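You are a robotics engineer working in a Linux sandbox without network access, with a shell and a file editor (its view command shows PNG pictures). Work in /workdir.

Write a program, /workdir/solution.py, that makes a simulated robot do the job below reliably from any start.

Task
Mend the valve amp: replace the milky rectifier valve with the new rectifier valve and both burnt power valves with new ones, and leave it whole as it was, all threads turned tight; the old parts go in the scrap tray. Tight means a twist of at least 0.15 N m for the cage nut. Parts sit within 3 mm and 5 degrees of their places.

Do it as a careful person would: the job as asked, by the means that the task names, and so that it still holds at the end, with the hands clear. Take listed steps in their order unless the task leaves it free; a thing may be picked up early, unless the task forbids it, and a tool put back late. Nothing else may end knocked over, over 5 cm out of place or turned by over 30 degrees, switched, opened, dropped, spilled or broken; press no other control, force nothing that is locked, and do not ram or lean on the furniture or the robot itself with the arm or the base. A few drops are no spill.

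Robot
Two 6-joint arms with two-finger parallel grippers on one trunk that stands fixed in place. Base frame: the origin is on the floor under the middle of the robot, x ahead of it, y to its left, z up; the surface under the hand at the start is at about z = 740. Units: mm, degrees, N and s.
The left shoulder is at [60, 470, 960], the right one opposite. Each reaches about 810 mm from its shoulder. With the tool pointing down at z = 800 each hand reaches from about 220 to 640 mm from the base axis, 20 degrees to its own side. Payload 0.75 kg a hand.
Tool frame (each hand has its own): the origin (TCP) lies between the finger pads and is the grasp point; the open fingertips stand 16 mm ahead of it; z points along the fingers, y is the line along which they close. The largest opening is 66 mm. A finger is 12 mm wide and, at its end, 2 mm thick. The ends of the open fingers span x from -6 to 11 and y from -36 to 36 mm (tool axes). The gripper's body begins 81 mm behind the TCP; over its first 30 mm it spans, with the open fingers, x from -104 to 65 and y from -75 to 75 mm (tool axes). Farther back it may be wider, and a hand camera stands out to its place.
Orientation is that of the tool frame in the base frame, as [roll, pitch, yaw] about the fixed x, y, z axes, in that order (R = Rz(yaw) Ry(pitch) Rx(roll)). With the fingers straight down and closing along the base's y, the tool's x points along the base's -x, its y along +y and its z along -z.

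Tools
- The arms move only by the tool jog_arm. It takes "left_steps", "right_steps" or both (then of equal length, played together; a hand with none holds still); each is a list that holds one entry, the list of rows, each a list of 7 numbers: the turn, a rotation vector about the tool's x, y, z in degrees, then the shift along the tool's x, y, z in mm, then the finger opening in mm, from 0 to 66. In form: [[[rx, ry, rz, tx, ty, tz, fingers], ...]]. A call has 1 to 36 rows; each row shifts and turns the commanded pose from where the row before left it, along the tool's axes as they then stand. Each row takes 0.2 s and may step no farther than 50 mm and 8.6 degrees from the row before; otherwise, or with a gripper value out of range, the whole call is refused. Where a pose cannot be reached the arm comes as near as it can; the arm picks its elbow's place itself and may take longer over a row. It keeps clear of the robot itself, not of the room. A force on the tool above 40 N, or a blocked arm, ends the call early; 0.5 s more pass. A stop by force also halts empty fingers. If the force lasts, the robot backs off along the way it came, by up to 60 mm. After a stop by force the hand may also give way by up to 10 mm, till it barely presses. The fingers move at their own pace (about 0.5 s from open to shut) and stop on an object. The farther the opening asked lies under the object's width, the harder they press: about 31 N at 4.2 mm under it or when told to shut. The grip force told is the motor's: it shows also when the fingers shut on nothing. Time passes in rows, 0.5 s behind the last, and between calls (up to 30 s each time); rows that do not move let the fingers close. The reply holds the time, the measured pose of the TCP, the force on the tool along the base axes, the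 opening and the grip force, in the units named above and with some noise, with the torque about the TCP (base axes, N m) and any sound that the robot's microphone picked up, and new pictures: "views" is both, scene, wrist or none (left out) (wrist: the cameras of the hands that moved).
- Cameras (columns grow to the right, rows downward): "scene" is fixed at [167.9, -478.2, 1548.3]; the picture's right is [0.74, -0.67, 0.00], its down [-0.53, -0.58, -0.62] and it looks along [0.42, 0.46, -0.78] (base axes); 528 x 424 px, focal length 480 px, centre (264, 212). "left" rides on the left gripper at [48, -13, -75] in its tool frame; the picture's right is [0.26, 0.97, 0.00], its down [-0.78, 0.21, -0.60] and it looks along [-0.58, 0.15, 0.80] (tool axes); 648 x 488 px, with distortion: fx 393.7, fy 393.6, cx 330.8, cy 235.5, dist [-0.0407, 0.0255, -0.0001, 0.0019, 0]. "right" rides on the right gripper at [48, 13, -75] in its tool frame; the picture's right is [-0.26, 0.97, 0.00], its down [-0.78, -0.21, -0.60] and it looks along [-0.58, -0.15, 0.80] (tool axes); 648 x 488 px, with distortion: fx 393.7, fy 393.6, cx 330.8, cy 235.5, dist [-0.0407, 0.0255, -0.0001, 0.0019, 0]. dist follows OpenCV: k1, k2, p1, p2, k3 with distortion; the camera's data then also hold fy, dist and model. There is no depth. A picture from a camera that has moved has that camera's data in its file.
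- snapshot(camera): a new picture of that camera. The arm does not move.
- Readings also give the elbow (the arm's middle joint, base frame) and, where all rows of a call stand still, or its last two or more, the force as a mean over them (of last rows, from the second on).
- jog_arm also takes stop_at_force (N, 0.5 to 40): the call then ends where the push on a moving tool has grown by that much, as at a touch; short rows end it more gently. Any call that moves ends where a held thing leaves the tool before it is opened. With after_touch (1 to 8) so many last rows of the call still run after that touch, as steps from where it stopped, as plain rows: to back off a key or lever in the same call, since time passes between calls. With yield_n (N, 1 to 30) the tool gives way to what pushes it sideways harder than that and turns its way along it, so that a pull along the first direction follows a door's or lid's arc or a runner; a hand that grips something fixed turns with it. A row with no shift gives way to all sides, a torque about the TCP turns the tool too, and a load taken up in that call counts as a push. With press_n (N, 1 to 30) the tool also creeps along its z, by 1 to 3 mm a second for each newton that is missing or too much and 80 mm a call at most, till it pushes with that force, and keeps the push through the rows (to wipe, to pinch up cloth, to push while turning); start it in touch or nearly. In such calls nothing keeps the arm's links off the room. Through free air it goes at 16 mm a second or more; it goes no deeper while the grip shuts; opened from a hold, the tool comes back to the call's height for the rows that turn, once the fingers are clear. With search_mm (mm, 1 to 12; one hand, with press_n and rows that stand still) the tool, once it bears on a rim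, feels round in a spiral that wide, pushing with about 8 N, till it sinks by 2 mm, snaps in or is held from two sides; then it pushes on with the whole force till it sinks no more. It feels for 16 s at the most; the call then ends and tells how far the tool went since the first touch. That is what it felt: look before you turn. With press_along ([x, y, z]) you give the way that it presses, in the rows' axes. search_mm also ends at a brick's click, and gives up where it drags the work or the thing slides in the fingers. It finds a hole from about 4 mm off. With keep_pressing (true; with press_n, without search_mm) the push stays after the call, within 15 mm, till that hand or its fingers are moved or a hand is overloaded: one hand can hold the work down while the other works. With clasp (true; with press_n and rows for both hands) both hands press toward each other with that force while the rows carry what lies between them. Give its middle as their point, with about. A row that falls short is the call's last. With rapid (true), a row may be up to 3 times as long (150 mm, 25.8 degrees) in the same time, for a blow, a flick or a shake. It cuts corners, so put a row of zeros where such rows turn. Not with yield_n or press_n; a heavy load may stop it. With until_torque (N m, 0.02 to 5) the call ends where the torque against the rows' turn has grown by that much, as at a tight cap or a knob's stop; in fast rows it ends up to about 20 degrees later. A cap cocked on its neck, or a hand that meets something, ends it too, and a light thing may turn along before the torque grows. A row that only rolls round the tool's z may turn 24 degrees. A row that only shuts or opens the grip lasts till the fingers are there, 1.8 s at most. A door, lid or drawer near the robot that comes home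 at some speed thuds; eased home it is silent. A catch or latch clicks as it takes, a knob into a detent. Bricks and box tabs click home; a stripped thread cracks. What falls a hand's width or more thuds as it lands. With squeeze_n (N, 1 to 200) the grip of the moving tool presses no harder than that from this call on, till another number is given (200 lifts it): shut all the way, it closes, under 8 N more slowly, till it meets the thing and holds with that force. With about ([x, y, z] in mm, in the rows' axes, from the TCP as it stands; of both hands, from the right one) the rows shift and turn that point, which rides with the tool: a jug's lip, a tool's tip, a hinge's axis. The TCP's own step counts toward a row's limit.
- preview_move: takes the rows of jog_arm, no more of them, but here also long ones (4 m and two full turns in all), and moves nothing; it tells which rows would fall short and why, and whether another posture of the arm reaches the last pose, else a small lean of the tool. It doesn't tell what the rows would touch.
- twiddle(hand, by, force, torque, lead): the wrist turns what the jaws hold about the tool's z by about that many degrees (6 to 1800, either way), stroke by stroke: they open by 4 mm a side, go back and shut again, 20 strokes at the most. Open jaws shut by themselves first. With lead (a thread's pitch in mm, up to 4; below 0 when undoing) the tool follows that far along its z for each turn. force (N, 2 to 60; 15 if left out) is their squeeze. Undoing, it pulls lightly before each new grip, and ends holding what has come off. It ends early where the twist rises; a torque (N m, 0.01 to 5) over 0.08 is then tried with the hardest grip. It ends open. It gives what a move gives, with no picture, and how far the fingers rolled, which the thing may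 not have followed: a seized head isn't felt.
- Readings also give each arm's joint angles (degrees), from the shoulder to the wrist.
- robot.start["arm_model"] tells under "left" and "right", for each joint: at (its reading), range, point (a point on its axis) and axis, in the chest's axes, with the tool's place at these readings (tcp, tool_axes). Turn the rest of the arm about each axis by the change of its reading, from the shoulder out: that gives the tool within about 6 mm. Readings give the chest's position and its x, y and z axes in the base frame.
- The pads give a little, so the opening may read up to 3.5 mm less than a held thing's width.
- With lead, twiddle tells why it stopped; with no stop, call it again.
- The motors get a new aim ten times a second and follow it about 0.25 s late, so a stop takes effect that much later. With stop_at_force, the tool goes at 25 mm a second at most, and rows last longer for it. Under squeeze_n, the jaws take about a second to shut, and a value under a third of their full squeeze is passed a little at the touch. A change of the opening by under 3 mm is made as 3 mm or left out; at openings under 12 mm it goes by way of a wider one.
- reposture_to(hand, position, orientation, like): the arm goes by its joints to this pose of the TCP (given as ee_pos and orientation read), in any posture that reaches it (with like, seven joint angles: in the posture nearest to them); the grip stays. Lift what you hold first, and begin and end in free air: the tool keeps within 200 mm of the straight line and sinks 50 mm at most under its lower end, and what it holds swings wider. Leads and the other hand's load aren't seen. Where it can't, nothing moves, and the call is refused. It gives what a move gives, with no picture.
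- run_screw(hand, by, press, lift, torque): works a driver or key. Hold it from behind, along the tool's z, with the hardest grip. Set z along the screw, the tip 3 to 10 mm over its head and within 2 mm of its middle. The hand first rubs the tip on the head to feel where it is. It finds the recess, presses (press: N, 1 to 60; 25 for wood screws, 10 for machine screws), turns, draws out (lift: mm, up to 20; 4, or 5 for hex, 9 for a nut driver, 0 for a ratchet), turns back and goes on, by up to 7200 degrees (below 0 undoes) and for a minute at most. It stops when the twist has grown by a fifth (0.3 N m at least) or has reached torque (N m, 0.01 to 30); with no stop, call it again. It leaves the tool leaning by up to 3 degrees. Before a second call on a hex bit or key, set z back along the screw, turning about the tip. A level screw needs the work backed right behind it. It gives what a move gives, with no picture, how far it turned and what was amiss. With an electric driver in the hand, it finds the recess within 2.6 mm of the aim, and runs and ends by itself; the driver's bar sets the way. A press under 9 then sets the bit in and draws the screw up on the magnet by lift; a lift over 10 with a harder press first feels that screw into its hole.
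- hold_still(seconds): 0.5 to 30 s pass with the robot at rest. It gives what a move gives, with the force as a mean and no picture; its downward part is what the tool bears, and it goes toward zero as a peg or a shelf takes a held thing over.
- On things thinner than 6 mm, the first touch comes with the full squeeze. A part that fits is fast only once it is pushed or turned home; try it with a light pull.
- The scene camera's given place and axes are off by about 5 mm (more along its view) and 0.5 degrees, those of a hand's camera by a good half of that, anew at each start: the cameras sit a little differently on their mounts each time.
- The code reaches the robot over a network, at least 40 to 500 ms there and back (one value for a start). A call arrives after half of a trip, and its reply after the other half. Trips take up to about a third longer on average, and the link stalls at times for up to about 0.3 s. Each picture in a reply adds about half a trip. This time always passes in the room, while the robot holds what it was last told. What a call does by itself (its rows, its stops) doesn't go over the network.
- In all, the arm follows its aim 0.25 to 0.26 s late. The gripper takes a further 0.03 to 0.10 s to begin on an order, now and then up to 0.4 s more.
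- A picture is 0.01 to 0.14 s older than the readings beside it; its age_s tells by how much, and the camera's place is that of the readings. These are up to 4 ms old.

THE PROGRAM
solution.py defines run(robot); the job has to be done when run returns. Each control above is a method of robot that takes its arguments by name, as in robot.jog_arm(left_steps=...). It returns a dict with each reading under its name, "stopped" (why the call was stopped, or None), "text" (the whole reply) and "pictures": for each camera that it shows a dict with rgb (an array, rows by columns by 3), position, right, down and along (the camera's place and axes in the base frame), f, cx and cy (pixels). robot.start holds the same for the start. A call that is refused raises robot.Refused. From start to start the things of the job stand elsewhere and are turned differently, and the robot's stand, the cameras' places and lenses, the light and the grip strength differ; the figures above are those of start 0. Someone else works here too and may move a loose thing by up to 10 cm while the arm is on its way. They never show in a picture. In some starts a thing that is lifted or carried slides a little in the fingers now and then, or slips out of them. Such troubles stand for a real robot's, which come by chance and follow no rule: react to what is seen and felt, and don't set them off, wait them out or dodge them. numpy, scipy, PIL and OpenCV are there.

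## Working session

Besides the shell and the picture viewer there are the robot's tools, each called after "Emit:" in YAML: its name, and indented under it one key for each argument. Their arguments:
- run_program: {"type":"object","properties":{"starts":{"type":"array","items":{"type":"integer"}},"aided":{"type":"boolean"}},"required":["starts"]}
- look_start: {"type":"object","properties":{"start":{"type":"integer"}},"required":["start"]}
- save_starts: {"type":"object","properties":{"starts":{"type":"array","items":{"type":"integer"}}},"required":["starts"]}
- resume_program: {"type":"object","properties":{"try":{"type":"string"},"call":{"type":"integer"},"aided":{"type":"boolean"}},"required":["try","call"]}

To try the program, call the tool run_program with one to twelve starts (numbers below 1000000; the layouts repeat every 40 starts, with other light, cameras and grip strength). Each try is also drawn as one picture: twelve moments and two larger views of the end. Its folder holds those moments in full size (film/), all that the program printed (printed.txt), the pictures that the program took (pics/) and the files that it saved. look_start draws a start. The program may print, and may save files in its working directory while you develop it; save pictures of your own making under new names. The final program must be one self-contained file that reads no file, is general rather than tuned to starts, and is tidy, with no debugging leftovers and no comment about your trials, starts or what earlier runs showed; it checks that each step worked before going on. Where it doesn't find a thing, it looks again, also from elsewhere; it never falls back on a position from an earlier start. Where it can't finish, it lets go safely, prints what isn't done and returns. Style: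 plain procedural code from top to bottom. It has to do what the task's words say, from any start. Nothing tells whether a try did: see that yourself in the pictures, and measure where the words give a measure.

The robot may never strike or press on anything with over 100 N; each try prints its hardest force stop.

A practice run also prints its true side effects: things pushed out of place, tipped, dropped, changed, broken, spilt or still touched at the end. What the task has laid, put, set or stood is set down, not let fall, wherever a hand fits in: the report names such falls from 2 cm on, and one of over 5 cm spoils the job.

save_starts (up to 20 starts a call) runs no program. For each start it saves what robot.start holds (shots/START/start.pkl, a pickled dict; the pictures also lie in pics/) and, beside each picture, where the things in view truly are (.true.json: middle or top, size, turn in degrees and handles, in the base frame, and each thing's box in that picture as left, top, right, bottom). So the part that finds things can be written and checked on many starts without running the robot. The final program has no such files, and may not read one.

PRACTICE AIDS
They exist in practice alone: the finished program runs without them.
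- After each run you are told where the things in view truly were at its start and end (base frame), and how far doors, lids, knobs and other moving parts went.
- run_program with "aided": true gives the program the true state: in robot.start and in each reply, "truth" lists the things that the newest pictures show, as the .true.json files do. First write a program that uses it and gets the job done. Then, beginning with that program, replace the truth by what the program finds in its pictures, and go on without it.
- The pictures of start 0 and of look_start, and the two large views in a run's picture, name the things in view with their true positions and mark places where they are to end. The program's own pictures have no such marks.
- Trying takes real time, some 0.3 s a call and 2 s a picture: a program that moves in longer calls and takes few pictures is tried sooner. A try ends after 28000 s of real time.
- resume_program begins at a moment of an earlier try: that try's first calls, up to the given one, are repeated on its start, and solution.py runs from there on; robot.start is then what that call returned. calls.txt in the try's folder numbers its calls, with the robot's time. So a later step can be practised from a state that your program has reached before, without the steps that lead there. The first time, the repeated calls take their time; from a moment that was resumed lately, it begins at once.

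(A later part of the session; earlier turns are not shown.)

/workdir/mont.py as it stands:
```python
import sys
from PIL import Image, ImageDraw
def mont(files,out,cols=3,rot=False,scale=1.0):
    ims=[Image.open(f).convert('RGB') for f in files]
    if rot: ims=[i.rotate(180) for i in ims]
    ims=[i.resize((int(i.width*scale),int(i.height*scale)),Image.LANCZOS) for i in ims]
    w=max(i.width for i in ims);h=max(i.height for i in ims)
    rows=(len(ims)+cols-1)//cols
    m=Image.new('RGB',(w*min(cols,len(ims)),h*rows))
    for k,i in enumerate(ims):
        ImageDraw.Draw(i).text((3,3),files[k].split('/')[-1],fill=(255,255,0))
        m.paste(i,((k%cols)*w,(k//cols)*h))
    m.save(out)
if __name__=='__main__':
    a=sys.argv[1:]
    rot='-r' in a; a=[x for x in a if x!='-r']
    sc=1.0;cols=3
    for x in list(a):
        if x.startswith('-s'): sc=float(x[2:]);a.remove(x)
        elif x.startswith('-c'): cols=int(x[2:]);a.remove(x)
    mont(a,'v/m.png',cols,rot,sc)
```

```bash
cd /workdir; cut -c1-250 runs/035_start7/trace.txt | sed -n '/^\[7[6-9] /,$p' | head -70; tail -3 runs/035_start7/calls.txt | cut -c1-300; ls runs/035_start7/pics | tail
```

```text
[76 239s] twirl r 25 {'until_torque': 1.5} [ 498.7 -177.3  822.6] F [-2.4 -1.3  0.9] Tz 0.0 gap 33.0  
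[77 242s] twirl r 5  [ 501.2 -177.7  822.9] F [ 1.4 -0.2 -0.2] Tz -0.02 gap 21.6  
[78 249s] twirl r 25 {'until_torque': 1.5} [ 499.3 -177.6  822. ] F [-1.7 -0.8 -0.6] Tz 0.01 gap 32.7  
[79 251s] twirl r 5  [ 500.2 -178.2  822.4] F [-0.3 -0.2 -0.4] Tz -0.01 gap 23.1  
[80 259s] twirl r 25 {'until_torque': 1.5} [ 500.4 -177.7  822.7] F [-0.3 -0.3  1.4] Tz 0.04 gap 33.3  
[81 260s] twirl r 4  [ 500.4 -177.2  823.1] F [-0.2  0.1 -0.5] Tz 0.04 gap 33.3  
[81 260s] TWIRL (-1, 3, 1.5) False z 6.0
[82 262s] set_grip<lift r 4  [ 499.8 -176.9  823.2] F [-2.1 -1.1  0. ] Tz 0.01 gap 22.5  
[83 264s] push<pull r 7  [ 500.  -176.6  825. ] F [-4.3 -3.  -2.2] Tz -0.02 gap 22.5  
[84 266s] push<pull r 7  [ 500.  -176.4  826. ] F [-4.1 -2.9 -4. ] Tz -0.01 gap 22.5  
[85 268s] push<pull r 7  [ 500.  -176.5  827.2] F [-1.9 -2.3 -4.4] Tz -0.06 gap 22.5  
[86 270s] push<pull r 7  [ 499.9 -176.5  827.9] F [-0.7 -1.3 -4.8] Tz 0.01 gap 22.5  
[87 272s] push<pull r 7  [ 504.7 -173.1  840.3] F [ 1.8  0.9 -1.9] Tz 0.05 gap 22.5  
[88 275s] move<lift r 8  [ 501.9 -174.9  863.4] F [-3.  -1.3 -2.2] Tz -0.04 gap 22.5  
[89 277s] travel<set_aside r 21  [ 502.9 -174.8  961.4] F [-0.9 -0.2 -2.3] Tz -0.03 gap 0.0 stopped in row 5 (right hand): the held thing left the tool; the commanded pose is now the measured one {'stopped in row 5 (right hand)': 'the held thing left
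[89 277s] Trouble: the right arm was stopped: stopped in row 5 (right hand): the held thing left the tool; the commanded pose is now the measured one.
[89 277s] checkpoint t89
[90 277s] RECOVER
[90 277s]   truth valve cage [500.0, -50.0, 854.0] -90.0 0
[90 277s]   truth new rectifier valve [538.0, -300.0, 789.0] -92.0 0
[90 277s]   truth new power valve [474.0, -297.0, 785.0] -92.0 0
[90 277s]   truth new power valve [410.0, -295.0, 785.0] -92.0 0
[90 277s]   truth cage nut [526.0, -162.0, 805.0] 126.0 90
[90 277s]   truth milky rectifier valve [501.0, 7.0, 841.0] -90.0 0
[90 277s]   truth burnt power valve [500.0, -50.0, 837.0] -90.0 0
[90 277s]   truth burnt power valve [500.0, -107.0, 837.0] -90.0 0
[90 277s]   truth scrap tray [537.0, 230.0, 744.0] -90.0 None
[90 277s]   truth valve amplifier [539.0, -50.0, 800.0] -90.0 0
[90 277s]   truth valve holder [474.0, -297.0, 748.0] -92.0 0
[91 279s] hold_still r 0 {'seconds': 0.5} [ 503.2 -174.8  961.8] F [1.7 0.9 0.9] Tz 0.01 gap 0.0  
[92 280s] hold_still r 0 {'seconds': 0.5} [ 503.2 -174.8  961.6] F [1.7 0.8 0.7] Tz 0.02 gap 0.0  
[93 282s] set_grip<let_go r 4  [ 504.  -174.6  961.6] F [ 2.2  1.3 -0.3] Tz -0.02 gap 15.9  
[94 285s] move<release r 11  [ 504.4 -185.9 1029.2] F [4.  2.6 1.9] Tz 0.0 gap 15.9  
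[95 286s] set_grip<release r 4  [ 504.  -186.4 1033.6] F [-3.2 -1.9 -2.4] Tz 0.03 gap 65.7  
[95 286s] checkpoint s1
[95 286s] Trouble: the cage can't be reached.
[95 286s] checkpoint t95
[96 286s] RECOVER
[96 286s]   truth valve cage [500.0, -50.0, 854.0] -90.0 0
[96 286s]   truth new rectifier valve [538.0, -300.0, 789.0] -92.0 0
[96 286s]   truth new power valve [474.0, -297.0, 785.0] -92.0 0
[96 286s]   truth new power valve [410.0, -295.0, 785.0] -92.0 0
[96 286s]   truth cage nut [526.0, -162.0, 805.0] 126.0 90
[96 286s]   truth milky rectifier valve [501.0, 7.0, 841.0] -90.0 0
[96 286s]   truth burnt power valve [500.0, -50.0, 837.0] -90.0 0
[96 286s]   truth burnt power valve [500.0, -107.0, 837.0] -90.0 0
[96 286s]   truth scrap tray [537.0, 230.0, 744.0] -90.0 None
[96 286s]   truth valve amplifier [539.0, -50.0, 800.0] -90.0 0
[96 286s]   truth valve holder [474.0, -297.0, 748.0] -92.0 0
[96 286s]   truth scrap tray [537.0, 230.0, 755.0] -90.0 0
[97 288s] hold_still r 0 {'seconds': 0.5} [ 503.7 -185.9 1034.2] F [-1.4 -1.1 -1.6] Tz 0.02 gap 65.7  
[98 289s] hold_still r 0 {'seconds': 0.5} [ 503.8 -185.9 1034.3] F [1.3 0.5 0.4] Tz 0.03 gap 65.7  
[98 289s] Trouble: the cage can't be reached.
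[98 289s] checkpoint t98
[99 289s] RECOVER
[99 289s]   truth valve cage [500.0, -50.0, 854.0] -90.0 0
[99 289s]   truth new rectifier valve [538.0, -300.0, 789.0] -92.0 0
[99 289s]   truth new power valve [474.0, -297.0, 785.0] -92.0 0
[99 289s]   truth new power valve [410.0, -295.0, 785.0] -92.0 0
[99 289s]   truth cage nut [526.0, -162.0, 805.0] 126.0 90
[99 289s]   truth milky rectifier valve [501.0, 7.0, 841.0] -90.0 0
[99 289s]   truth burnt power valve [500.0, -50.0, 837.0] -90.0 0
[99 289s]   truth burnt power valve [500.0, -107.0, 837.0] -90.0 0
[99 289s]   truth scrap tray [537.0, 230.0, 744.0] -90.0 None
[99 289s]   truth valve amplifier [539.0, -50.0, 800.0] -90.0 0
[99 289s]   truth valve holder [474.0, -297.0, 748.0] -92.0 0
[99 289s]   truth scrap tray [537.0, 230.0, 755.0] -90.0 0
[100 291s] hold_still r 0 {'seconds': 0.5} [ 503.9 -186.  1034.5] F [1.2 1.  0.2] Tz -0.02 gap 65.7  
[101 292s] hold_still r 0 {'seconds': 0.5} [ 504.  -186.  1034.6] F [1.2 0.8 0. ] Tz -0.01 gap 65.7  
[101 292s] Trouble: the cage can't be reached.
104 294.9 s hold_still
105 297.5 s jog_arm
106 302.5 s jog_arm
032_right.json
032_right.png
120_scene.json
120_scene.png
126_scene.json
126_scene.png
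129_scene.json
129_scene.png
132_scene.json
132_scene.png
```

```bash
cd /workdir && cut -c1-230 runs/035_start21/trace.txt | sed -n '/checkpoint s8/,/checkpoint s10/p'
```

```text
[298 727s] checkpoint s8
[299 734s] travel<park l 23  [ 318.3  290.9 1024.6] F [ 0.2 -0.5  0.3] Tz 0.04 gap 65.9  
[300 739s] travel<approach r 20  [ 267.8 -109.4  910.5] F [-1.7  0.2 -0.2] Tz -0.07 gap 65.9  
[301 739s] LOOK sight ok amp 0.97/86 r[ 0.2 -0.1 -0.6 -0.  -0.1  0. ] cage 0.81/115 d[ 0.6 -0.1  0.   0.   0.  -0.1] 1.5s
[302 742s] move<approach r 8  [268.6 -80.4 877.6] F [ 0.8  0.6 -1.8] Tz 0.03 gap 65.9  
[303 742s] LOOK sight ok amp 0.91/78 r[ 0.1 -0.7 -0.1  0.2 -0.   0. ] cage 0.78/148 d[0.2 0.4 0.  0.  0.  0. ] 1.2s
[304 744s] set_grip<approach r 4  [268.8 -80.1 878.2] F [-0.2  0.  -0.6] Tz -0.03 gap 31.0  
[305 747s] move<approach r 9  [267.2 -56.2 855.6] F [-0.1  0.7 -0.7] Tz -0.09 gap 31.0  
[306 748s] move<approach r 6  [267.9 -53.9 858.1] F [ 0.4  0.4 -0.8] Tz -0.04 gap 31.0  
[307 750s] set_grip<lift r 4  [267.8 -54.  858.2] F [ 1.1  1.6 -0.2] Tz 0.04 gap 13.7  
[308 752s] push<pull r 7  [268.4 -52.6 864.8] F [-0.4  0.5 -4.9] Tz -0.07 gap 13.7  
[309 754s] push<pull r 7  [269.8 -51.5 872.2] F [ 0.1  0.  -4.5] Tz 0.04 gap 13.7  
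[310 757s] push<pull r 7  [269.2 -52.4 879.4] F [ 0.   0.1 -4. ] Tz -0.02 gap 13.7  
[311 759s] move<lift r 8  [269.2 -53.3 899.6] F [ 0.6  1.  -1.9] Tz -0.03 gap 13.7  
[312 764s] travel<put_cage_on r 22  [ 499.6  -46.7 1017.4] F [ 2.3  1.2 -1.3] Tz -0.03 gap 13.7  
[313 768s] travel<put_cage_on l 16  [ 340.1   73.6 1018.1] F [-3.3  4.2 -2.7] Tz 0.01 gap 65.9  
[315 768s] LOOK put_cage_on ok amp 0.92/227 r[-0.4 -1.9  1.1  0.3 -0.1 -0.2] l[ 0.5 -0.1  0.3 -0.1  0.   0. ] cage 0.71/297 d[-0.9  0.4 -0.6  0.1  0.3  0.2] 3.1s
[316 772s] move<put_cage_on r 6  [ 495.7  -52.  1012.9] F [ 2.5  1.4 -2.3] Tz -0.07 gap 13.7  
[317 773s] move<put_cage_on r 6  [ 497.2  -51.6 1014.5] F [ 2.7  1.9 -2.7] Tz -0.05 gap 13.7  
[319 773s] LOOK put_cage_on ok amp 0.91/228 r[ 0.2 -0.4  0.2  0.1 -0.2 -0.2] l[-0.7  0.1 -0.6  0.1 -0.1 -0. ] cage 0.73/299 d[-0.2  0.4  0.   0.   0.1  0.1] 2.9s
[320 778s] move<put_cage_on r 10  [493.8 -53.7 975.8] F [ 1.7  0.5 -1.5] Tz 0.1 gap 13.7  
[321 780s] move<put_cage_on r 6  [495.7 -52.3 975.7] F [-1.8 -1.1 -3. ] Tz 0.0 gap 13.7  
[322 782s] move<mate r 9  [495.8 -52.7 944.1] F [ 0.8  0.5 -1.7] Tz 0.07 gap 13.7  
[324 782s] LOOK mate ok amp 0.91/227 r[ 0.8 -0.4  1.  -0.1  0.1  0.1] l[-0.6 -0.   0.3 -0.  -0.1 -0. ] cage 0.75/276 d[ 0.4  0.1  0.1  0.2 -0.2 -0. ] 2.9s
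[325 785s] move<mate r 7  [495.7 -52.8 931.8] F [ 0.7 -0.2 -2.6] Tz -0.05 gap 13.7  
[326 787s] move<mate r 6  [495.8 -51.4 934.9] F [-3.7 -1.7 -2. ] Tz -0.08 gap 13.7  
[327 789s] move<mate r 6  [496.8 -51.4 934.8] F [-0.1  0.  -2.3] Tz -0.05 gap 13.7  
[328 791s] move<mate r 6  [495.7 -52.  931.9] F [-3.5 -1.8 -2.9] Tz -0.07 gap 13.7  
[330 791s] LOOK mate ok amp 0.91/229 r[ 0.5 -1.   0.3  0.1 -0.  -0. ] l[-0.2  0.1  0.4 -0.   0.   0. ] cage 0.72/276 d[ 0.1  0.1  0.   0.1 -0.1  0. ] 3.0s
[331 795s] push<mate r 8  [497.2 -52.4 927.3] F [ 1.2 -1.4  7.4] Tz 0.23 gap 13.7  
[332 797s] push<mate r 8  [497.3 -52.3 927.3] F [ 0.6 -1.8  8.2] Tz 0.17 gap 13.7  
[333 803s] push<mate r 27  [497.4 -54.3 922.4] F [-4.7 -3.6  1.4] Tz -0.07 gap 13.7  
[334 805s] lower<put_cage_on r 5  [499.1 -54.5 921.5] F [ 1.  -6.5  9.6] Tz 0.23 gap 13.7  
[335 806s] set_grip<let_go r 4  [498.2 -53.8 922.2] F [-1.4 -1.1 -0.8] Tz 0.0 gap 29.5  
[336 809s] move<release r 11  [498.8 -88.2 979.5] F [-0.4 -0.7 -0.5] Tz 0.03 gap 29.5  
[337 811s] set_grip<release r 4  [498.9 -87.8 980.5] F [ 0.2  0.3 -0.8] Tz -0.07 gap 65.5  
[339 811s] LOOK is_home ok amp 0.87/255 r[-0.2 -1.  -0.3  0.1  0.   0.2] l[ 0.2 -0.1  1.1 -0.1  0.  -0. ] cage 0.71/226 d[ 3.1 -1.6  3.2  2.6  0.7 -1.1] 2.5s
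[339 811s] HOME cage False [ 3.1 -1.6  3.2  2.6  0.7 -1.1]
[339 811s] Trouble: the cage isn't down on the amp.
[339 811s] checkpoint t339
[340 811s] RECOVER
[340 811s]   truth valve cage [502.0, -52.0, 861.0] -91.0 3
[340 811s]   truth new rectifier valve [501.0, 7.0, 841.0] -91.0 0
[340 811s]   truth new power valve [501.0, -50.0, 837.0] -91.0 0
[340 811s]   truth new power valve [500.0, -107.0, 837.0] -91.0 0
[340 811s]   truth cage nut [372.0, -111.0, 749.0] 179.0 0
[340 811s]   truth milky rectifier valve [536.0, 271.0, 761.0] 84.0 92
[340 811s]   truth burnt power valve [537.0, 231.0, 759.0] 81.0 92
[340 811s]   truth burnt power valve [536.0, 192.0, 759.0] 87.0 92
[340 811s]   truth scrap tray [537.0, 229.0, 744.0] -90.0 None
[340 811s]   truth valve amplifier [540.0, -50.0, 800.0] -90.0 0
[340 811s]   truth valve holder [558.0, -305.0, 748.0] -95.0 0
[340 811s]   truth scrap tray [537.0, 229.0, 755.0] -90.0 0
[341 814s] hold_still r 0 {'seconds': 0.5} [499.1 -87.7 981.1] F [ 0.   0.3 -0.9] Tz -0.02 gap 65.5  
[342 815s] hold_still r 0 {'seconds': 0.5} [499.2 -87.8 981.2] F [ 0.1 -0.  -0.5] Tz -0.06 gap 65.5  
[343 819s] travel<park l 16  [ 319.1  293.1 1025.2] F [-0.4 -0.9 -0.3] Tz -0.03 gap 65.9  
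[344 821s] travel<approach r 10  [ 499.7 -104.3  969.3] F [ 0.1  0.3 -0.6] Tz -0.02 gap 65.5  
[345 821s] LOOK sight ok amp 0.64/106 r[ 0.6 -0.3  0.1  0.1 -0.1  0. ] cage 0.65/127 d[-0.2 -0.   0.  -0.  -0.1  0. ] 2.0s
[346 824s] move<approach r 7  [500.4 -81.2 942.5] F [1.6 0.6 0. ] Tz 0.0 gap 65.5  
[347 824s] LOOK sight ok amp 0.77/102 r[ 0.8 -0.2  0.5  0.2 -0.1 -0.2] cage 0.64/161 d[ 0.   0.1  0.4 -0.  -0.   0. ] 1.9s
[348 826s] set_grip<approach r 4  [500.3 -80.6 943.3] F [ 0.2  0.2 -0.3] Tz 0.01 gap 30.6  
[349 829s] move<approach r 9  [499.5 -57.9 917.6] F [-2.4 -1.4 -1.8] Tz -0.09 gap 30.6  
[350 831s] set_grip<lift r 4  [499.6 -58.  917.8] F [-1.6 -0.8 -0.2] Tz -0.06 gap 13.7  
[351 833s] push<pull r 7  [500.1 -58.1 920. ] F [ 0.2 -0.4 -2.7] Tz -0.05 gap 13.7  
[352 835s] push<pull r 7  [501.4 -58.  924.3] F [ 1.3 -0.5 -5. ] Tz -0.13 gap 13.7  
[353 837s] push<pull r 7  [500.6 -57.8 927.3] F [ 2.3 -0.3 -5.2] Tz -0.08 gap 13.7  
[354 839s] push<pull r 7  [500.5 -57.7 930.1] F [-0.8 -2.9 -5.5] Tz -0.12 gap 13.7  
[355 841s] push<pull r 7  [500.4 -54.8 937.4] F [ 0.5  0.1 -4.3] Tz 0.04 gap 13.7  
[356 843s] move<lift r 8  [502.  -55.  950.5] F [ 3.2  1.5 -1.1] Tz 0.11 gap 13.7  
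[357 846s] travel<put_cage_on r 11  [ 495.3  -50.3 1029.1] F [-3.  -2.6 -3.5] Tz -0.03 gap 13.7  
[358 850s] travel<put_cage_on l 16  [ 344.5   77.2 1018.4] F [-2.4  4.2 -1.6] Tz 0.02 gap 65.9  
[360 850s] LOOK put_cage_on ok amp 0.92/247 r[-2.1 -1.8 -1.7  0.3  0.  -0.2] l[ 0.4 -0.3 -0.6 -0.   0.  -0. ] cage 0.72/306 d[-0.9 -0.9  1.1 -0.1  0.2 -0.1] 2.9s
[361 854s] move<put_cage_on r 7  [ 496.7  -50.7 1014.9] F [ 4.  3. -1.] Tz 0.07 gap 13.7  
[363 854s] LOOK put_cage_on ok amp 0.91/236 r[ 0.1 -0.7  0.2  0.  -0.  -0.1] l[-0.4 -0.2 -0.8  0.  -0.1 -0. ] cage 0.68/303 d[ 0. -0. -0. -0.  0.  0.] 3.1s
[364 858s] move<put_cage_on r 10  [492.7 -50.3 972.9] F [-2.9 -2.4 -3.3] Tz -0.09 gap 13.7  
[365 860s] move<put_cage_on r 6  [493.7 -50.  975.8] F [-2.7 -1.6 -3.1] Tz -0.04 gap 13.7  
[366 862s] move<put_cage_on r 6  [496.4 -51.5 974.1] F [ 2.2  2.6 -1.3] Tz 0.03 gap 13.7  
[367 864s] move<mate r 9  [495.7 -51.3 942.4] F [-3.6 -2.3 -3.9] Tz -0.06 gap 13.7  
[369 864s] LOOK mate ok amp 0.91/257 r[ 0.6 -0.6  1.  -0.   0.1  0. ] l[-0.6 -0.8 -0.3 -0.  -0.1  0.1] cage 0.72/287 d[ 0.2  0.2  0.   0.1 -0.1  0. ] 2.8s
[370 867s] move<mate r 6  [495.2 -52.1 933.1] F [ 0.7 -0.2 -3.3] Tz -0.06 gap 13.7  
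[371 869s] move<mate r 6  [493.6 -52.1 933.2] F [-1.5 -1.7 -2.6] Tz -0.08 gap 13.7  
[372 871s] move<mate r 6  [495.7 -51.1 933.4] F [-1.6 -0.8 -2.4] Tz -0.06 gap 13.7  
[374 871s] LOOK mate ok amp 0.88/256 r[ 0.  -0.6  0.1  0.1 -0.1 -0.1] l[-0.1 -0.   0.1 -0.   0.   0. ] cage 0.71/282 d[ 0.5  0.2 -0.1  0.  -0.3  0. ] 2.9s
[375 874s] move<mate r 6  [495.4 -50.2 933.7] F [-1.4 -1.1 -2.4] Tz 0.0 gap 13.7  
[376 876s] move<mate r 6  [496.  -50.7 932.2] F [ 2.6  1.2 -2.4] Tz 0.07 gap 13.7  
[377 878s] move<mate r 6  [494.3 -52.  927.7] F [-2.6 -2.3 -3.8] Tz 0.02 gap 13.7  
[378 880s] move<mate r 6  [496.5 -50.2 933.7] F [ 4.1  3.1 -2.5] Tz 0.05 gap 13.7  
[379 882s] move<mate r 6  [495.3 -51.4 933.1] F [-2.7 -2.1 -2.2] Tz -0.01 gap 13.7  
[381 882s] LOOK mate ok amp 0.86/258 r[ 0.2 -0.5  0.1  0.1 -0.1 -0. ] l[-0.  -0.1  0.2 -0.   0.   0. ] cage 0.71/279 d[ 0.1  0.  -0.   0.  -0.1 -0. ] 2.8s
[382 885s] push<mate r 8  [494.8 -52.7 920.6] F [ 1.5  1.1 -0.1] Tz -0.09 gap 13.7  
[383 887s] lower<put_cage_on r 5  [494.6 -51.7 913.4] F [ 1.4  0.6 -0.1] Tz 0.03 gap 13.7  
[384 888s] lower<put_cage_on r 4  [494.7 -51.7 911.3] F [1.5 0.5 0. ] Tz 0.02 gap 13.7  
[385 890s] lower<put_cage_on r 4  [495.4 -51.3 910.8] F [-0.5 -1.5  3.5] Tz 0.14 gap 13.7  
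[386 892s] set_grip<let_go r 4  [495.3 -50.7 911.1] F [ 0.1 -0.1 -1.1] Tz -0.04 gap 29.5  
[387 895s] move<release r 11  [496.1 -80.3 972.9] F [0.9 0.9 0.3] Tz 0.12 gap 29.5  
[388 896s] set_grip<release r 4  [495.9 -79.8 973.4] F [1.  0.8 0. ] Tz -0.03 gap 65.9  
[390 896s] LOOK is_home ok amp 0.85/327 r[ 1.4  0.9 -0.5  0.3 -0.  -0.2] l[-0.   0.1 -0.1  0.   0.1 -0. ] cage 0.79/256 d[ 0.2  0.9 -1.6  0.2 -0.2  0.1] 2.7s
[390 896s] HOME cage True [ 0.2  0.9 -1.6  0.2 -0.2  0.1]
[390 896s] checkpoint s9
[391 902s] travel<park l 16  [ 322.4  291.4 1027. ] F [-0.4 -0.5  0.2] Tz -0.03 gap 65.9  
[392 907s] travel<approach r 24  [ 357.3 -122.7  835. ] F [ 0.8  2.1 -0.6] Tz 0.05 gap 65.9  
[393 907s] LOOK sight ok amp 0.95/224 r[ 0.   0.3 -1.2  0.1  0.1 -0.2] nut 0.96/47 d[0.3 0.1 0.  0.  0.  0.1] 1.5s
[394 910s] move<approach r 8  [ 362.4 -112.9  797. ] F [-1.6 -1.5 -0.8] Tz -0.01 gap 65.9  
[395 910s] LOOK sight FAILED amp 0.90/215 r[-0.  -0.3 -0.1  0.1 -0.  -0. ] nut 0.00/60 d[ 0.  0.  0.  0.  0. -0.] 2.5s
[396 914s] move<approach r 7  [ 359.5 -119.4  838. ] F [1.9 1.4 0.2] Tz 0.04 gap 65.9  
[397 918s] travel<find r 16  [ 257.8 -193.8 1024.5] F [-1.2 -0.9 -1.3] Tz 0.02 gap 65.9  
[398 918s] LOOK find ok amp 0.90/196 r[ 1.5 -1.2  1.2  0.2 -0.3 -0.1] nut 0.90/21 d[  6.4 -63.7   0.    0.    0.    0.4] 2.0s
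[399 924s] travel<approach r 20  [ 372.9 -189.5  827. ] F [-0.9 -0.8 -0.1] Tz 0.04 gap 65.9  
[400 924s] LOOK sight ok amp 0.95/185 r[-0.8  0.6 -0.5 -0.1  0.1 -0. ] nut 0.94/49 d[0.1 0.5 0.  0.  0.  0. ] 1.2s
[401 927s] move<approach r 7  [ 375.5 -182.3  793.1] F [-1.1 -1.  -1.1] Tz -0.02 gap 65.9  
[402 927s] LOOK sight ok amp 0.89/177 r[ 0.1 -0.2 -0.3  0.  -0.   0.1] nut 0.95/60 d[-0.1  0.1  0.   0.   0.   0.1] 1.3s
[403 930s] set_grip<approach r 4  [ 375.9 -181.8  793.8] F [-0.7 -0.2 -0.8] Tz -0.03 gap 40.0  
[404 932s] move<approach r 9  [ 376.2 -167.8  761.2] F [ 0.9  0.  -0.5] Tz 0.03 gap 40.0  
[405 934s] move<approach r 6  [ 376.7 -171.3  763.9] F [-1.3 -1.3 -0.5] Tz -0.04 gap 40.0  
[406 936s] set_grip<lift r 4  [ 376.9 -171.2  764. ] F [0.6 0.8 0.1] Tz 0.0 gap 22.7  
[407 938s] push<pull r 7  [ 380.4 -168.8  770.5] F [-0.4 -0.2 -2.9] Tz -0.02 gap 22.7  
[408 940s] push<pull r 7  [ 381.  -167.7  776.4] F [ 2.2  1.8 -3.5] Tz -0.02 gap 22.7  
[409 942s] push<pull r 7  [ 379.9 -168.   782.3] F [ 1.7  1.6 -3.2] Tz -0.03 gap 22.7  
[410 944s] move<lift r 8  [ 381.5 -167.5  802.9] F [ 1.5  0.6 -1. ] Tz 0.03 gap 22.7  
[411 948s] travel<put_nut_on r 16  [ 498.  -173.   861.9] F [1.6 1.3 0.5] Tz 0.02 gap 22.7  
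[412 950s] move<mate r 7  [ 498.2 -171.6  842.7] F [-1.8 -2.2 -0.6] Tz -0.02 gap 22.7  
[413 950s] LOOK mate ok amp 0.66/112 r[ 1.1 -0.4  0.5  0.2 -0.  -0.4] nut 0.87/61 d[ 0.2  0.3 -0.4 -0.3 -0.1 -0. ] 1.4s
[414 953s] move<mate r 6  [ 499.1 -173.2  836.2] F [ 1.2  2.  -1.6] Tz 0.0 gap 22.7  
[415 955s] move<mate r 6  [ 498.4 -171.1  837.1] F [ 3.4  2.5 -0.9] Tz 0.02 gap 22.7  
[416 957s] move<mate r 6  [ 499.1 -171.4  839.9] F [ 1.8  1.4 -0.7] Tz 0.04 gap 22.7  
[417 957s] LOOK mate ok amp 0.65/112 r[ 0.2 -0.4  0.1  0.1 -0.1 -0.1] nut 0.95/59 d[ 0.   0.1 -0.1 -0.1 -0.  -0. ] 1.6s
[418 960s] push<mate r 8  [ 497.5 -172.1  832.7] F [1.3 0.2 4.6] Tz 0.02 gap 22.7  
[419 962s] push<mate r 8  [ 497.4 -172.2  831. ] F [1.4 1.6 2. ] Tz 0.03 gap 22.7  
[420 964s] push<put_nut_on r 7  [ 498.2 -171.6  827. ] F [ 0.6 -0.1  8. ] Tz 0.05 gap 22.7  
[421 966s] set_grip<let_go r 4  [ 497.9 -171.6  827.4] F [-2.4 -0.8 -0.8] Tz 0.01 gap 38.9  
[422 969s] move<release r 11  [ 498.1 -184.7  898.9] F [1.3 0.8 0.7] Tz 0.04 gap 38.9  
[423 970s] set_grip<release r 4  [ 498.2 -184.7  899.1] F [-1.5 -0.3 -1.1] Tz 0.03 gap 65.9  
[424 970s] LOOK is_home ok amp 0.78/284 r[-0.1 -1.5 -0.3  0.1 -0.   0.3] nut 0.73/48 d[ 0.1  0.  -0.6 -0.1  0.   0. ] 1.6s
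[424 970s] HOME nut True [ 0.1  0.  -0.6 -0.1  0.   0. ]
[424 970s] checkpoint s10
```

```bash
cd /workdir && cat > dev/slides.py <<'E'
import sys,re,glob,numpy as np
for run in sys.argv[1:]:
  for d in sorted(glob.glob(f'/workdir/runs/{run}*')):
    for l in open(d+'/trace.txt'):
        if 'LOOK' in l:
            big=False
            for m in re.finditer(r'(\w+) ([\d.]+)/(\d+) d\[([^\]]*)\]',l):
                v=np.array(m.group(4).split(),float)
                if 'find' not in l and (np.abs(v[:3]).max()>3 or np.abs(v[3:]).max()>3.5 or float(m.group(2))<0.5): big=True
            if big or 'FAILED' in l: print(d[14:],l.strip()[:230])
        elif 'Trouble' in l: print(d[14:],l.strip()[:200])
E
python3 dev/slides.py 035
```

```text
035_start1 [122 336s] LOOK sight ok amp 0.96/87 r[-0.2  0.7 -0.6 -0.  -0.2  0.2] cage 0.84/101 d[-1.1 -4.2  0.   0.   0.  -0.3] 1.2s
035_start1 [139 378s] LOOK scrap_valve ok amp 0.97/33 l[-5.   0.9 -0.7 -0.5 -0.5  0.1] tray 1.00/107 d[ 2.2 -4.5  0.   0.   0.  -0.1] old0 0.87/142 d[-1.6  1.7  0.   1.8  1.7  0. ] 1.3s
035_start1 [148 394s] LOOK scrap_valve ok amp 0.97/29 l[ 0.  -1.4 -0.3 -0.  -0.2  0.2] old0 0.98/95 d[-4.7 -0.4  2.4  4.6  4.7 -0. ] tray 1.00/170 d[ 0.2  0.   0.   0.   0.  -0. ] 1.3s
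035_start1 [172 448s] LOOK scrap_valve ok amp 0.91/52 l[-0.7 -1.5 -0.3 -0.1 -0.3 -0. ] old1 0.79/71 d[ 1.9 -4.7  0.6  2.6  1.6 -0. ] tray 1.00/173 d[-0.  -0.1  0.   0.   0.   0.1] 1.5s
035_start1 [233 580s] LOOK sight ok amp 0.89/231 r[ 0.5  0.1 -0.2  0.  -0.1 -0. ] holder 0.83/70 d[3.5 0.2 0.  0.  0.  1. ] new1 0.75/109 d[-0.  -0.1 -0.   0.  -0.  -0. ] 1.9s
035_start10 [142 423s] LOOK sight ok amp 0.95/78 r[-1.   0.7 -0.9 -0.1 -0.   0. ] cage 0.87/97 d[-1.  -4.6  0.   0.   0.  -0.1] 1.6s
035_start10 [157 463s] LOOK scrap_valve ok amp 0.94/33 l[-1.5 -2.7  0.1  0.2 -0.2 -0.2] tray 0.98/113 d[-3.4 -0.2  0.   0.   0.  -0.2] old0 0.93/144 d[-0.6  1.1  0.1  2.2  1.7 -0. ] 1.8s
035_start10 [167 484s] LOOK scrap_valve ok amp 0.92/38 l[ 0.3 -2.4  0.3 -0.1  0.  -0.2] old0 0.97/93 d[-3.1  0.6 -0.6  4.   4.1  0. ] tray 1.00/168 d[1.9 0.1 0.  0.  0.  0.2] 1.8s
035_start10 [191 543s] LOOK scrap_valve ok amp 0.91/57 l[-0.7 -2.2 -0.6 -0.1 -0.1 -0. ] old1 0.62/70 d[ 2.2 -4.9  0.8  4.2  3.6 -0. ] tray 1.00/164 d[ 0.1 -0.1  0.   0.   0.   0. ] 1.8s
035_start10 [290 774s] LOOK sight ok amp 0.88/284 r[-0.3  0.2 -0.1 -0.2 -0.3  0. ] holder 0.77/76 d[4.  0.5 0.  0.  0.  0.2] new2 0.73/111 d[-0.1 -0.  -0.  -0.   0.   0. ] 1.7s
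035_start10 [327 858s] LOOK sight ok amp 0.89/72 r[-0.9  0.6 -0.5 -0.   0.1 -0.1] cage 0.82/148 d[0.2 3.4 0.  0.  0.  0.1] 1.7s
035_start10 [340 889s] LOOK put_cage_on ok amp 0.94/229 r[ 1.1  0.7  0.8  0.  -0.   0.1] l[ 0.3 -0.  -0.9 -0.1 -0.2 -0. ] cage 0.72/303 d[-0.6  0.5 -5.4  0.6  0.5  0.4] 4.2s
035_start11 [122 354s] LOOK sight ok amp 0.96/78 r[-0.5 -0.  -0.4 -0.1 -0.   0.1] cage 0.88/102 d[-0.2 -4.9  0.   0.   0.  -0.2] 1.3s
035_start11 [148 413s] LOOK scrap_valve ok amp 0.97/40 l[-0.4  1.4  0.9 -0.1  0.2 -0.4] old0 0.98/93 d[-4.1 -1.   4.2  4.7  5.   0. ] tray 0.99/170 d[3.  0.1 0.  0.  0.  0.4] 1.4s
035_start11 [171 467s] LOOK scrap_valve ok amp 0.93/63 l[-1.5  1.7 -1.1 -0.1  0.  -0.1] old1 0.77/71 d[ 4.6 -5.   0.6  6.5  4.7  0. ] tray 1.00/166 d[-0.1 -0.   0.   0.   0.  -0. ] 1.9s
035_start11 [193 517s] LOOK scrap_valve ok amp 0.87/140 l[-1.6  1.1 -0.7 -0.2  0.  -0.1] old2 0.59/72 d[ 3.1 -3.8  2.2  0.8  1.5  0. ] tray 1.00/159 d[-0.3 -0.7  0.   0.   0.   0.5] 1.6s
035_start11 [243 631s] LOOK mate ok amp 0.92/530 r[-0.5 -0.1 -0.3 -0.1  0.2  0. ] l[-0.5 -0.1  0.3  0.1 -0.1 -0.1] new1 0.69/276 d[-0.4 -0.5 -4.1  0.   0.1  0. ] 5.8s
035_start11 [261 671s] LOOK sight ok amp 0.91/324 r[ 1.1 -0.2  0.5  0.1 -0.1  0. ] holder 0.72/90 d[5.7 2.7 0.  0.  0.  1.1] new2 0.71/97 d[-0.2 -0.  -0.1  0.  -0.1 -0. ] 2.8s
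035_start21 [123 350s] LOOK sight ok amp 0.99/88 r[ 0.1 -0.3 -0.3  0.1 -0.   0.1] cage 0.84/98 d[ 0.2 -4.9  0.   0.   0.   0.3] 1.1s
035_start21 [140 391s] LOOK scrap_valve ok amp 1.00/33 l[-2.3  1.7 -1.8 -0.4 -0.1 -0.1] tray 1.00/110 d[ 4.2 -4.9  0.   0.   0.  -0.2] old0 0.89/134 d[-1.5  1.8 -0.6  2.1  1.9 -0. ] 1.3s
035_start21 [149 408s] LOOK scrap_valve ok amp 1.00/29 l[-1.2  1.1 -0.8 -0.   0.1  0.1] old0 0.98/96 d[-4.2 -0.1  3.9  4.1  4.6  0. ] tray 1.00/172 d[ 0.3  0.1  0.   0.   0.  -0. ] 1.7s
035_start21 [233 597s] LOOK sight ok amp 0.96/130 r[ 1.  -0.2  0.3  0.   0.  -0.1] holder 0.95/71 d[5.1 1.1 0.  0.  0.  0.3] new1 0.77/106 d[-0.2 -0.  -0.1  0.  -0.   0. ] 1.8s
035_start21 [267 668s] LOOK sight ok amp 0.87/222 r[ 1.1 -0.3  0.4 -0.  -0.1  0. ] holder 0.66/92 d[5.  1.7 0.  0.  0.  0.6] new2 0.71/112 d[-0.1 -0.  -0.   0.  -0.  -0. ] 2.1s
035_start21 [339 811s] LOOK is_home ok amp 0.87/255 r[-0.2 -1.  -0.3  0.1  0.   0.2] l[ 0.2 -0.1  1.1 -0.1  0.  -0. ] cage 0.71/226 d[ 3.1 -1.6  3.2  2.6  0.7 -1.1] 2.5s
035_start21 [339 811s] Trouble: the cage isn't down on the amp.
035_start21 [395 910s] LOOK sight FAILED amp 0.90/215 r[-0.  -0.3 -0.1  0.1 -0.  -0. ] nut 0.00/60 d[ 0.  0.  0.  0.  0. -0.] 2.5s
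035_start5 [121 347s] LOOK sight ok amp 0.91/80 r[-1.2  0.5 -1.1 -0.   0.1  0.2] cage 0.81/96 d[-0.8 -4.5  0.   0.   0.  -0. ] 1.1s
035_start5 [145 404s] LOOK scrap_valve ok amp 1.00/31 l[-0.6 -2.2 -0.5  0.1  0.2  0.1] old0 1.00/91 d[-0.4  2.3  3.3  4.8  4.2  0. ] tray 1.00/165 d[0.1 0.1 0.  0.  0.  0.1] 1.6s
035_start5 [167 453s] LOOK scrap_valve ok amp 0.82/60 l[-1.3 -1.8 -1.   0.1 -0.   0.1] old1 0.60/72 d[ 0.2 -4.   1.8  2.6  1.1  0. ] tray 1.00/168 d[ 0.  -0.1  0.   0.   0.   0. ] 1.7s
035_start5 [188 502s] LOOK scrap_valve ok amp 0.78/124 l[-1.4 -1.7 -0.8  0.1 -0.1 -0.1] old2 0.66/73 d[ 0.2 -4.1  1.8  0.5  1.7  0. ] tray 1.00/159 d[-0.5 -0.1  0.   0.   0.   0.2] 2.1s
035_start5 [225 586s] LOOK sight ok amp 0.79/187 r[ 1.8 -0.1  0.5 -0.1  0.3 -0. ] holder 0.84/62 d[3.3 0.2 0.  0.  0.  1. ] new1 0.74/112 d[-0.1 -0.1 -0.1  0.  -0.  -0. ] 2.0s
035_start5 [257 655s] LOOK sight ok amp 0.83/276 r[ 1.6 -0.2  0.7 -0.1  0.1 -0.1] holder 0.61/75 d[6.3 0.4 0.  0.  0.  0.5] new2 0.73/111 d[-0.1 -0.  -0.  -0.  -0.   0. ] 2.4s
035_start5 [293 732s] LOOK sight ok amp 0.83/72 r[ 0.1  0.3 -1.   0.  -0.   0.1] cage 0.76/147 d[0.  4.6 0.  0.  0.  0. ] 1.8s
035_start7 [89 277s] Trouble: the right arm was stopped: stopped in row 5 (right hand): the held thing left the tool; the commanded pose is now the measured one.
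035_start7 [95 286s] Trouble: the cage can't be reached.
035_start7 [98 289s] Trouble: the cage can't be reached.
035_start7 [101 292s] Trouble: the cage can't be reached.
035_start7 [104 295s] Trouble: the cage can't be reached.
035_start8 [121 337s] LOOK sight ok amp 0.96/80 r[-0.9  0.5  0.  -0.1 -0.1  0.1] cage 0.80/97 d[-0.9 -5.5  0.   0.   0.   0.7] 1.2s
035_start8 [137 375s] LOOK scrap_valve ok amp 0.92/37 l[-4.4  1.7  1.  -0.6 -0.5  0. ] tray 1.00/110 d[ 2.9 -3.7  0.   0.   0.   0.6] old0 0.90/146 d[-1.9  2.1 -0.3  2.3  2.3  0. ] 1.4s
035_start8 [146 391s] LOOK scrap_valve ok amp 0.94/34 l[-0.4 -0.5 -2.  -0.1 -0.3  0.5] old0 0.98/92 d[1.3 7.  2.1 6.1 4.6 0. ] tray 1.00/168 d[-2.7 -0.   0.   0.   0.  -0.4] 1.4s
035_start8 [168 439s] LOOK scrap_valve ok amp 0.91/57 l[ 0.4 -0.8 -0.5 -0.  -0.1  0. ] old1 0.58/71 d[ 1.3 -4.   2.   3.   2.1  0. ] tray 1.00/167 d[-0.2  0.   0.   0.   0.   0. ] 1.4s
035_start9 [120 332s] LOOK sight ok amp 0.95/81 r[ 0.1  0.2 -0.4 -0.1 -0.   0. ] cage 0.84/93 d[ 0.6 -4.4  0.   0.   0.   0.4] 1.2s
035_start9 [145 386s] LOOK scrap_valve ok amp 1.00/30 l[-1.3 -0.3  0.3 -0.1  0.  -0.3] old0 0.97/95 d[-2.4 -1.7  5.   4.8  4.8  0. ] tray 1.00/169 d[ 2.3 -0.   0.   0.   0.   0.3] 1.3s
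035_start9 [168 436s] LOOK scrap_valve ok amp 0.90/59 l[-2.6 -0.7 -1.  -0.1 -0.1 -0.1] old1 0.76/70 d[ 1.2 -4.2  1.1  2.9  2.8  0. ] tray 1.00/166 d[-0.2 -0.1  0.   0.   0.   0. ] 1.5s
035_start9 [190 486s] LOOK scrap_valve ok amp 0.85/144 l[-2.6 -0.8 -1.1 -0.3 -0.2 -0.2] old2 0.81/69 d[ 3.  -5.8  0.5  5.1  3.9 -0. ] tray 1.00/153 d[-0.4 -2.1  0.   0.   0.   0.4] 1.8s
035_start9 [227 565s] LOOK sight ok amp 0.93/299 r[ 0.7 -0.6  0.1  0.   0.1 -0.1] holder 0.75/75 d[4.7 1.6 0.  0.  0.  1.9] new1 0.71/106 d[-0.1 -0.1 -0.1  0.  -0.  -0. ] 1.9s
```

```bash
cd /workdir && cut -c1-200 runs/035_start10/trace.txt | sed -n '/checkpoint s7/,/checkpoint s8/p'; python3 mont.py -c2 runs/035_start7/pics/120_scene.png runs/035_start7/pics/032_right.png
```

```text
[287 761s] checkpoint s7
[288 768s] travel<park l 20  [ 311.9  309.7 1027.5] F [-0.4  0.   0.2] Tz -0.04 gap 65.8  
[289 774s] travel<approach r 25  [ 420.8 -336.8  867.2] F [ 1.5 -0.3 -0.2] Tz 0.01 gap 66.0  
[290 774s] LOOK sight ok amp 0.88/284 r[-0.3  0.2 -0.1 -0.2 -0.3  0. ] holder 0.77/76 d[4.  0.5 0.  0.  0.  0.2] new2 0.73/111 d[-0.1 -0.  -0.  -0.   0.   0. ] 1.7s
[291 777s] move<approach r 7  [ 420.7 -318.9  832.4] F [-2.  -0.2 -0.4] Tz -0.08 gap 66.0  
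[292 777s] LOOK sight ok amp 0.83/258 r[-0.1  0.7 -0.3 -0.   0.  -0. ] holder 0.86/78 d[ 0.1 -0.1  0.   0.   0.   0.1] new2 0.65/144 d[-0.1 -0.1 -0.  -0.   0.   0. ] 1.7s
[293 780s] set_grip<approach r 4  [ 420.9 -318.   832.8] F [ 1.6 -0.2 -0.5] Tz 0.05 gap 43.9  
[294 783s] move<approach r 9  [ 426.2 -299.4  802.7] F [ 0.2 -0.8 -1. ] Tz 0.04 gap 43.9  
[295 785s] set_grip<lift r 4  [ 426.3 -299.2  802.9] F [-0.7 -0.4 -0.4] Tz 0.01 gap 27.3  
[296 787s] push<pull r 7  [ 428.4 -296.3  807.4] F [-1.  -0.3 -3. ] Tz 0.02 gap 27.3  
[297 789s] push<pull r 7  [ 431.2 -296.8  814.3] F [ 1.9  0.9 -2.9] Tz -0.03 gap 27.3  
[298 792s] push<pull r 7  [ 430.5 -296.9  820. ] F [ 1.1  0.4 -3. ] Tz -0.08 gap 27.3  
[299 794s] move<lift r 8  [ 431.3 -297.6  840.7] F [ 0.   0.3 -0.9] Tz -0.03 gap 27.3  
[300 799s] travel<fit_valve r 20  [ 494.7 -101.   892.5] F [-1.7 -0.6  0.7] Tz 0.0 gap 27.3  
[301 805s] travel<fit_valve l 23  [390.  -26.9 947.8] F [-4.6  4.4 -2.5] Tz -0.01 gap 65.8  
[302 807s] move<mate r 7  [ 496.8 -100.9  880.6] F [-1.1 -0.1  0.1] Tz 0.03 gap 27.3  
[304 807s] LOOK mate ok amp 0.91/474 r[ 0.1  0.6 -0.1  0.1  0.1  0.1] l[ 1.1 -0.3 -0.9 -0.  -0.2 -0.1] new2 0.69/263 d[-0.1 -0.2  0.1 -0.2  0.1  0. ] 4.0s
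[305 811s] move<mate r 6  [495.8 -99.  873.3] F [-0.4  0.5 -0.7] Tz 0.04 gap 27.1  
[306 813s] move<mate r 6  [495.4 -99.  872.5] F [ 1.3  0.5 -0.5] Tz -0.03 gap 27.1  
[307 815s] move<mate r 6  [ 492.6 -100.4  869.9] F [ 0.5 -0.2 -1.4] Tz 0.04 gap 27.1  
[308 817s] move<mate r 6  [494.5 -99.8 871.7] F [1.1 1.3 0.1] Tz 0.03 gap 27.1  
[310 817s] LOOK mate ok amp 0.90/459 r[-0.   0.5 -0.1 -0.  -0.   0. ] l[-0.6  0.2 -0.7 -0.  -0.1 -0. ] new2 0.73/265 d[-0.7 -0.2 -0.2  0.2  0.4  0. ] 3.8s
[311 822s] push<mate r 8  [ 493.3 -100.6  865.3] F [ 0.9 -0.1  3.2] Tz 0.0 gap 27.1  
[312 824s] push<mate r 8  [ 493.9 -100.2  864.5] F [2.6 1.6 2.9] Tz 0.01 gap 27.1  
[313 826s] push<fit_valve r 7  [ 493.5 -100.5  856.6] F [-0.2 -0.4 10. ] Tz 0.02 gap 27.1  
[314 829s] push<fit_valve r 7  [ 493.5 -100.1  856.4] F [ 0.2 -0.2 13.2] Tz -0.03 gap 27.1  
[315 831s] push<fit_valve r 7  [ 493.3 -100.2  856.2] F [ 2.1  0.9 18.1] Tz 0.01 gap 27.1  
[316 833s] push<fit_valve r 7  [ 493.5 -100.4  855.3] F [ 6.   4.2 19.7] Tz 0.04 gap 27.1  {'heard': 'snap'}
[317 835s] set_grip<let_go r 4  [ 491.9 -101.4  854.3] F [ 1.3  0.7 -0.8] Tz 0.02 gap 43.0  
[318 838s] move<release r 11  [ 480.8 -121.   917.9] F [2.7 2.4 0.4] Tz 0.01 gap 43.0  
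[319 840s] set_grip<release r 4  [ 479.5 -121.9  917.7] F [-0.2  0.  -0.7] Tz -0.04 gap 66.0  
[321 840s] LOOK is_home ok amp 0.86/616 r[-0.2  0.1 -0.3 -0.  -0.  -0.2] l[0.1 0.2 0.2 0.  0.  0. ] new2 0.72/182 d[-0.  -0.2 -0.2 -0.1 -0.1  0. ] 3.8s
[321 840s] HOME new2 True [-0.  -0.2 -0.2 -0.1 -0.1  0. ]
[321 840s] checkpoint s8
```

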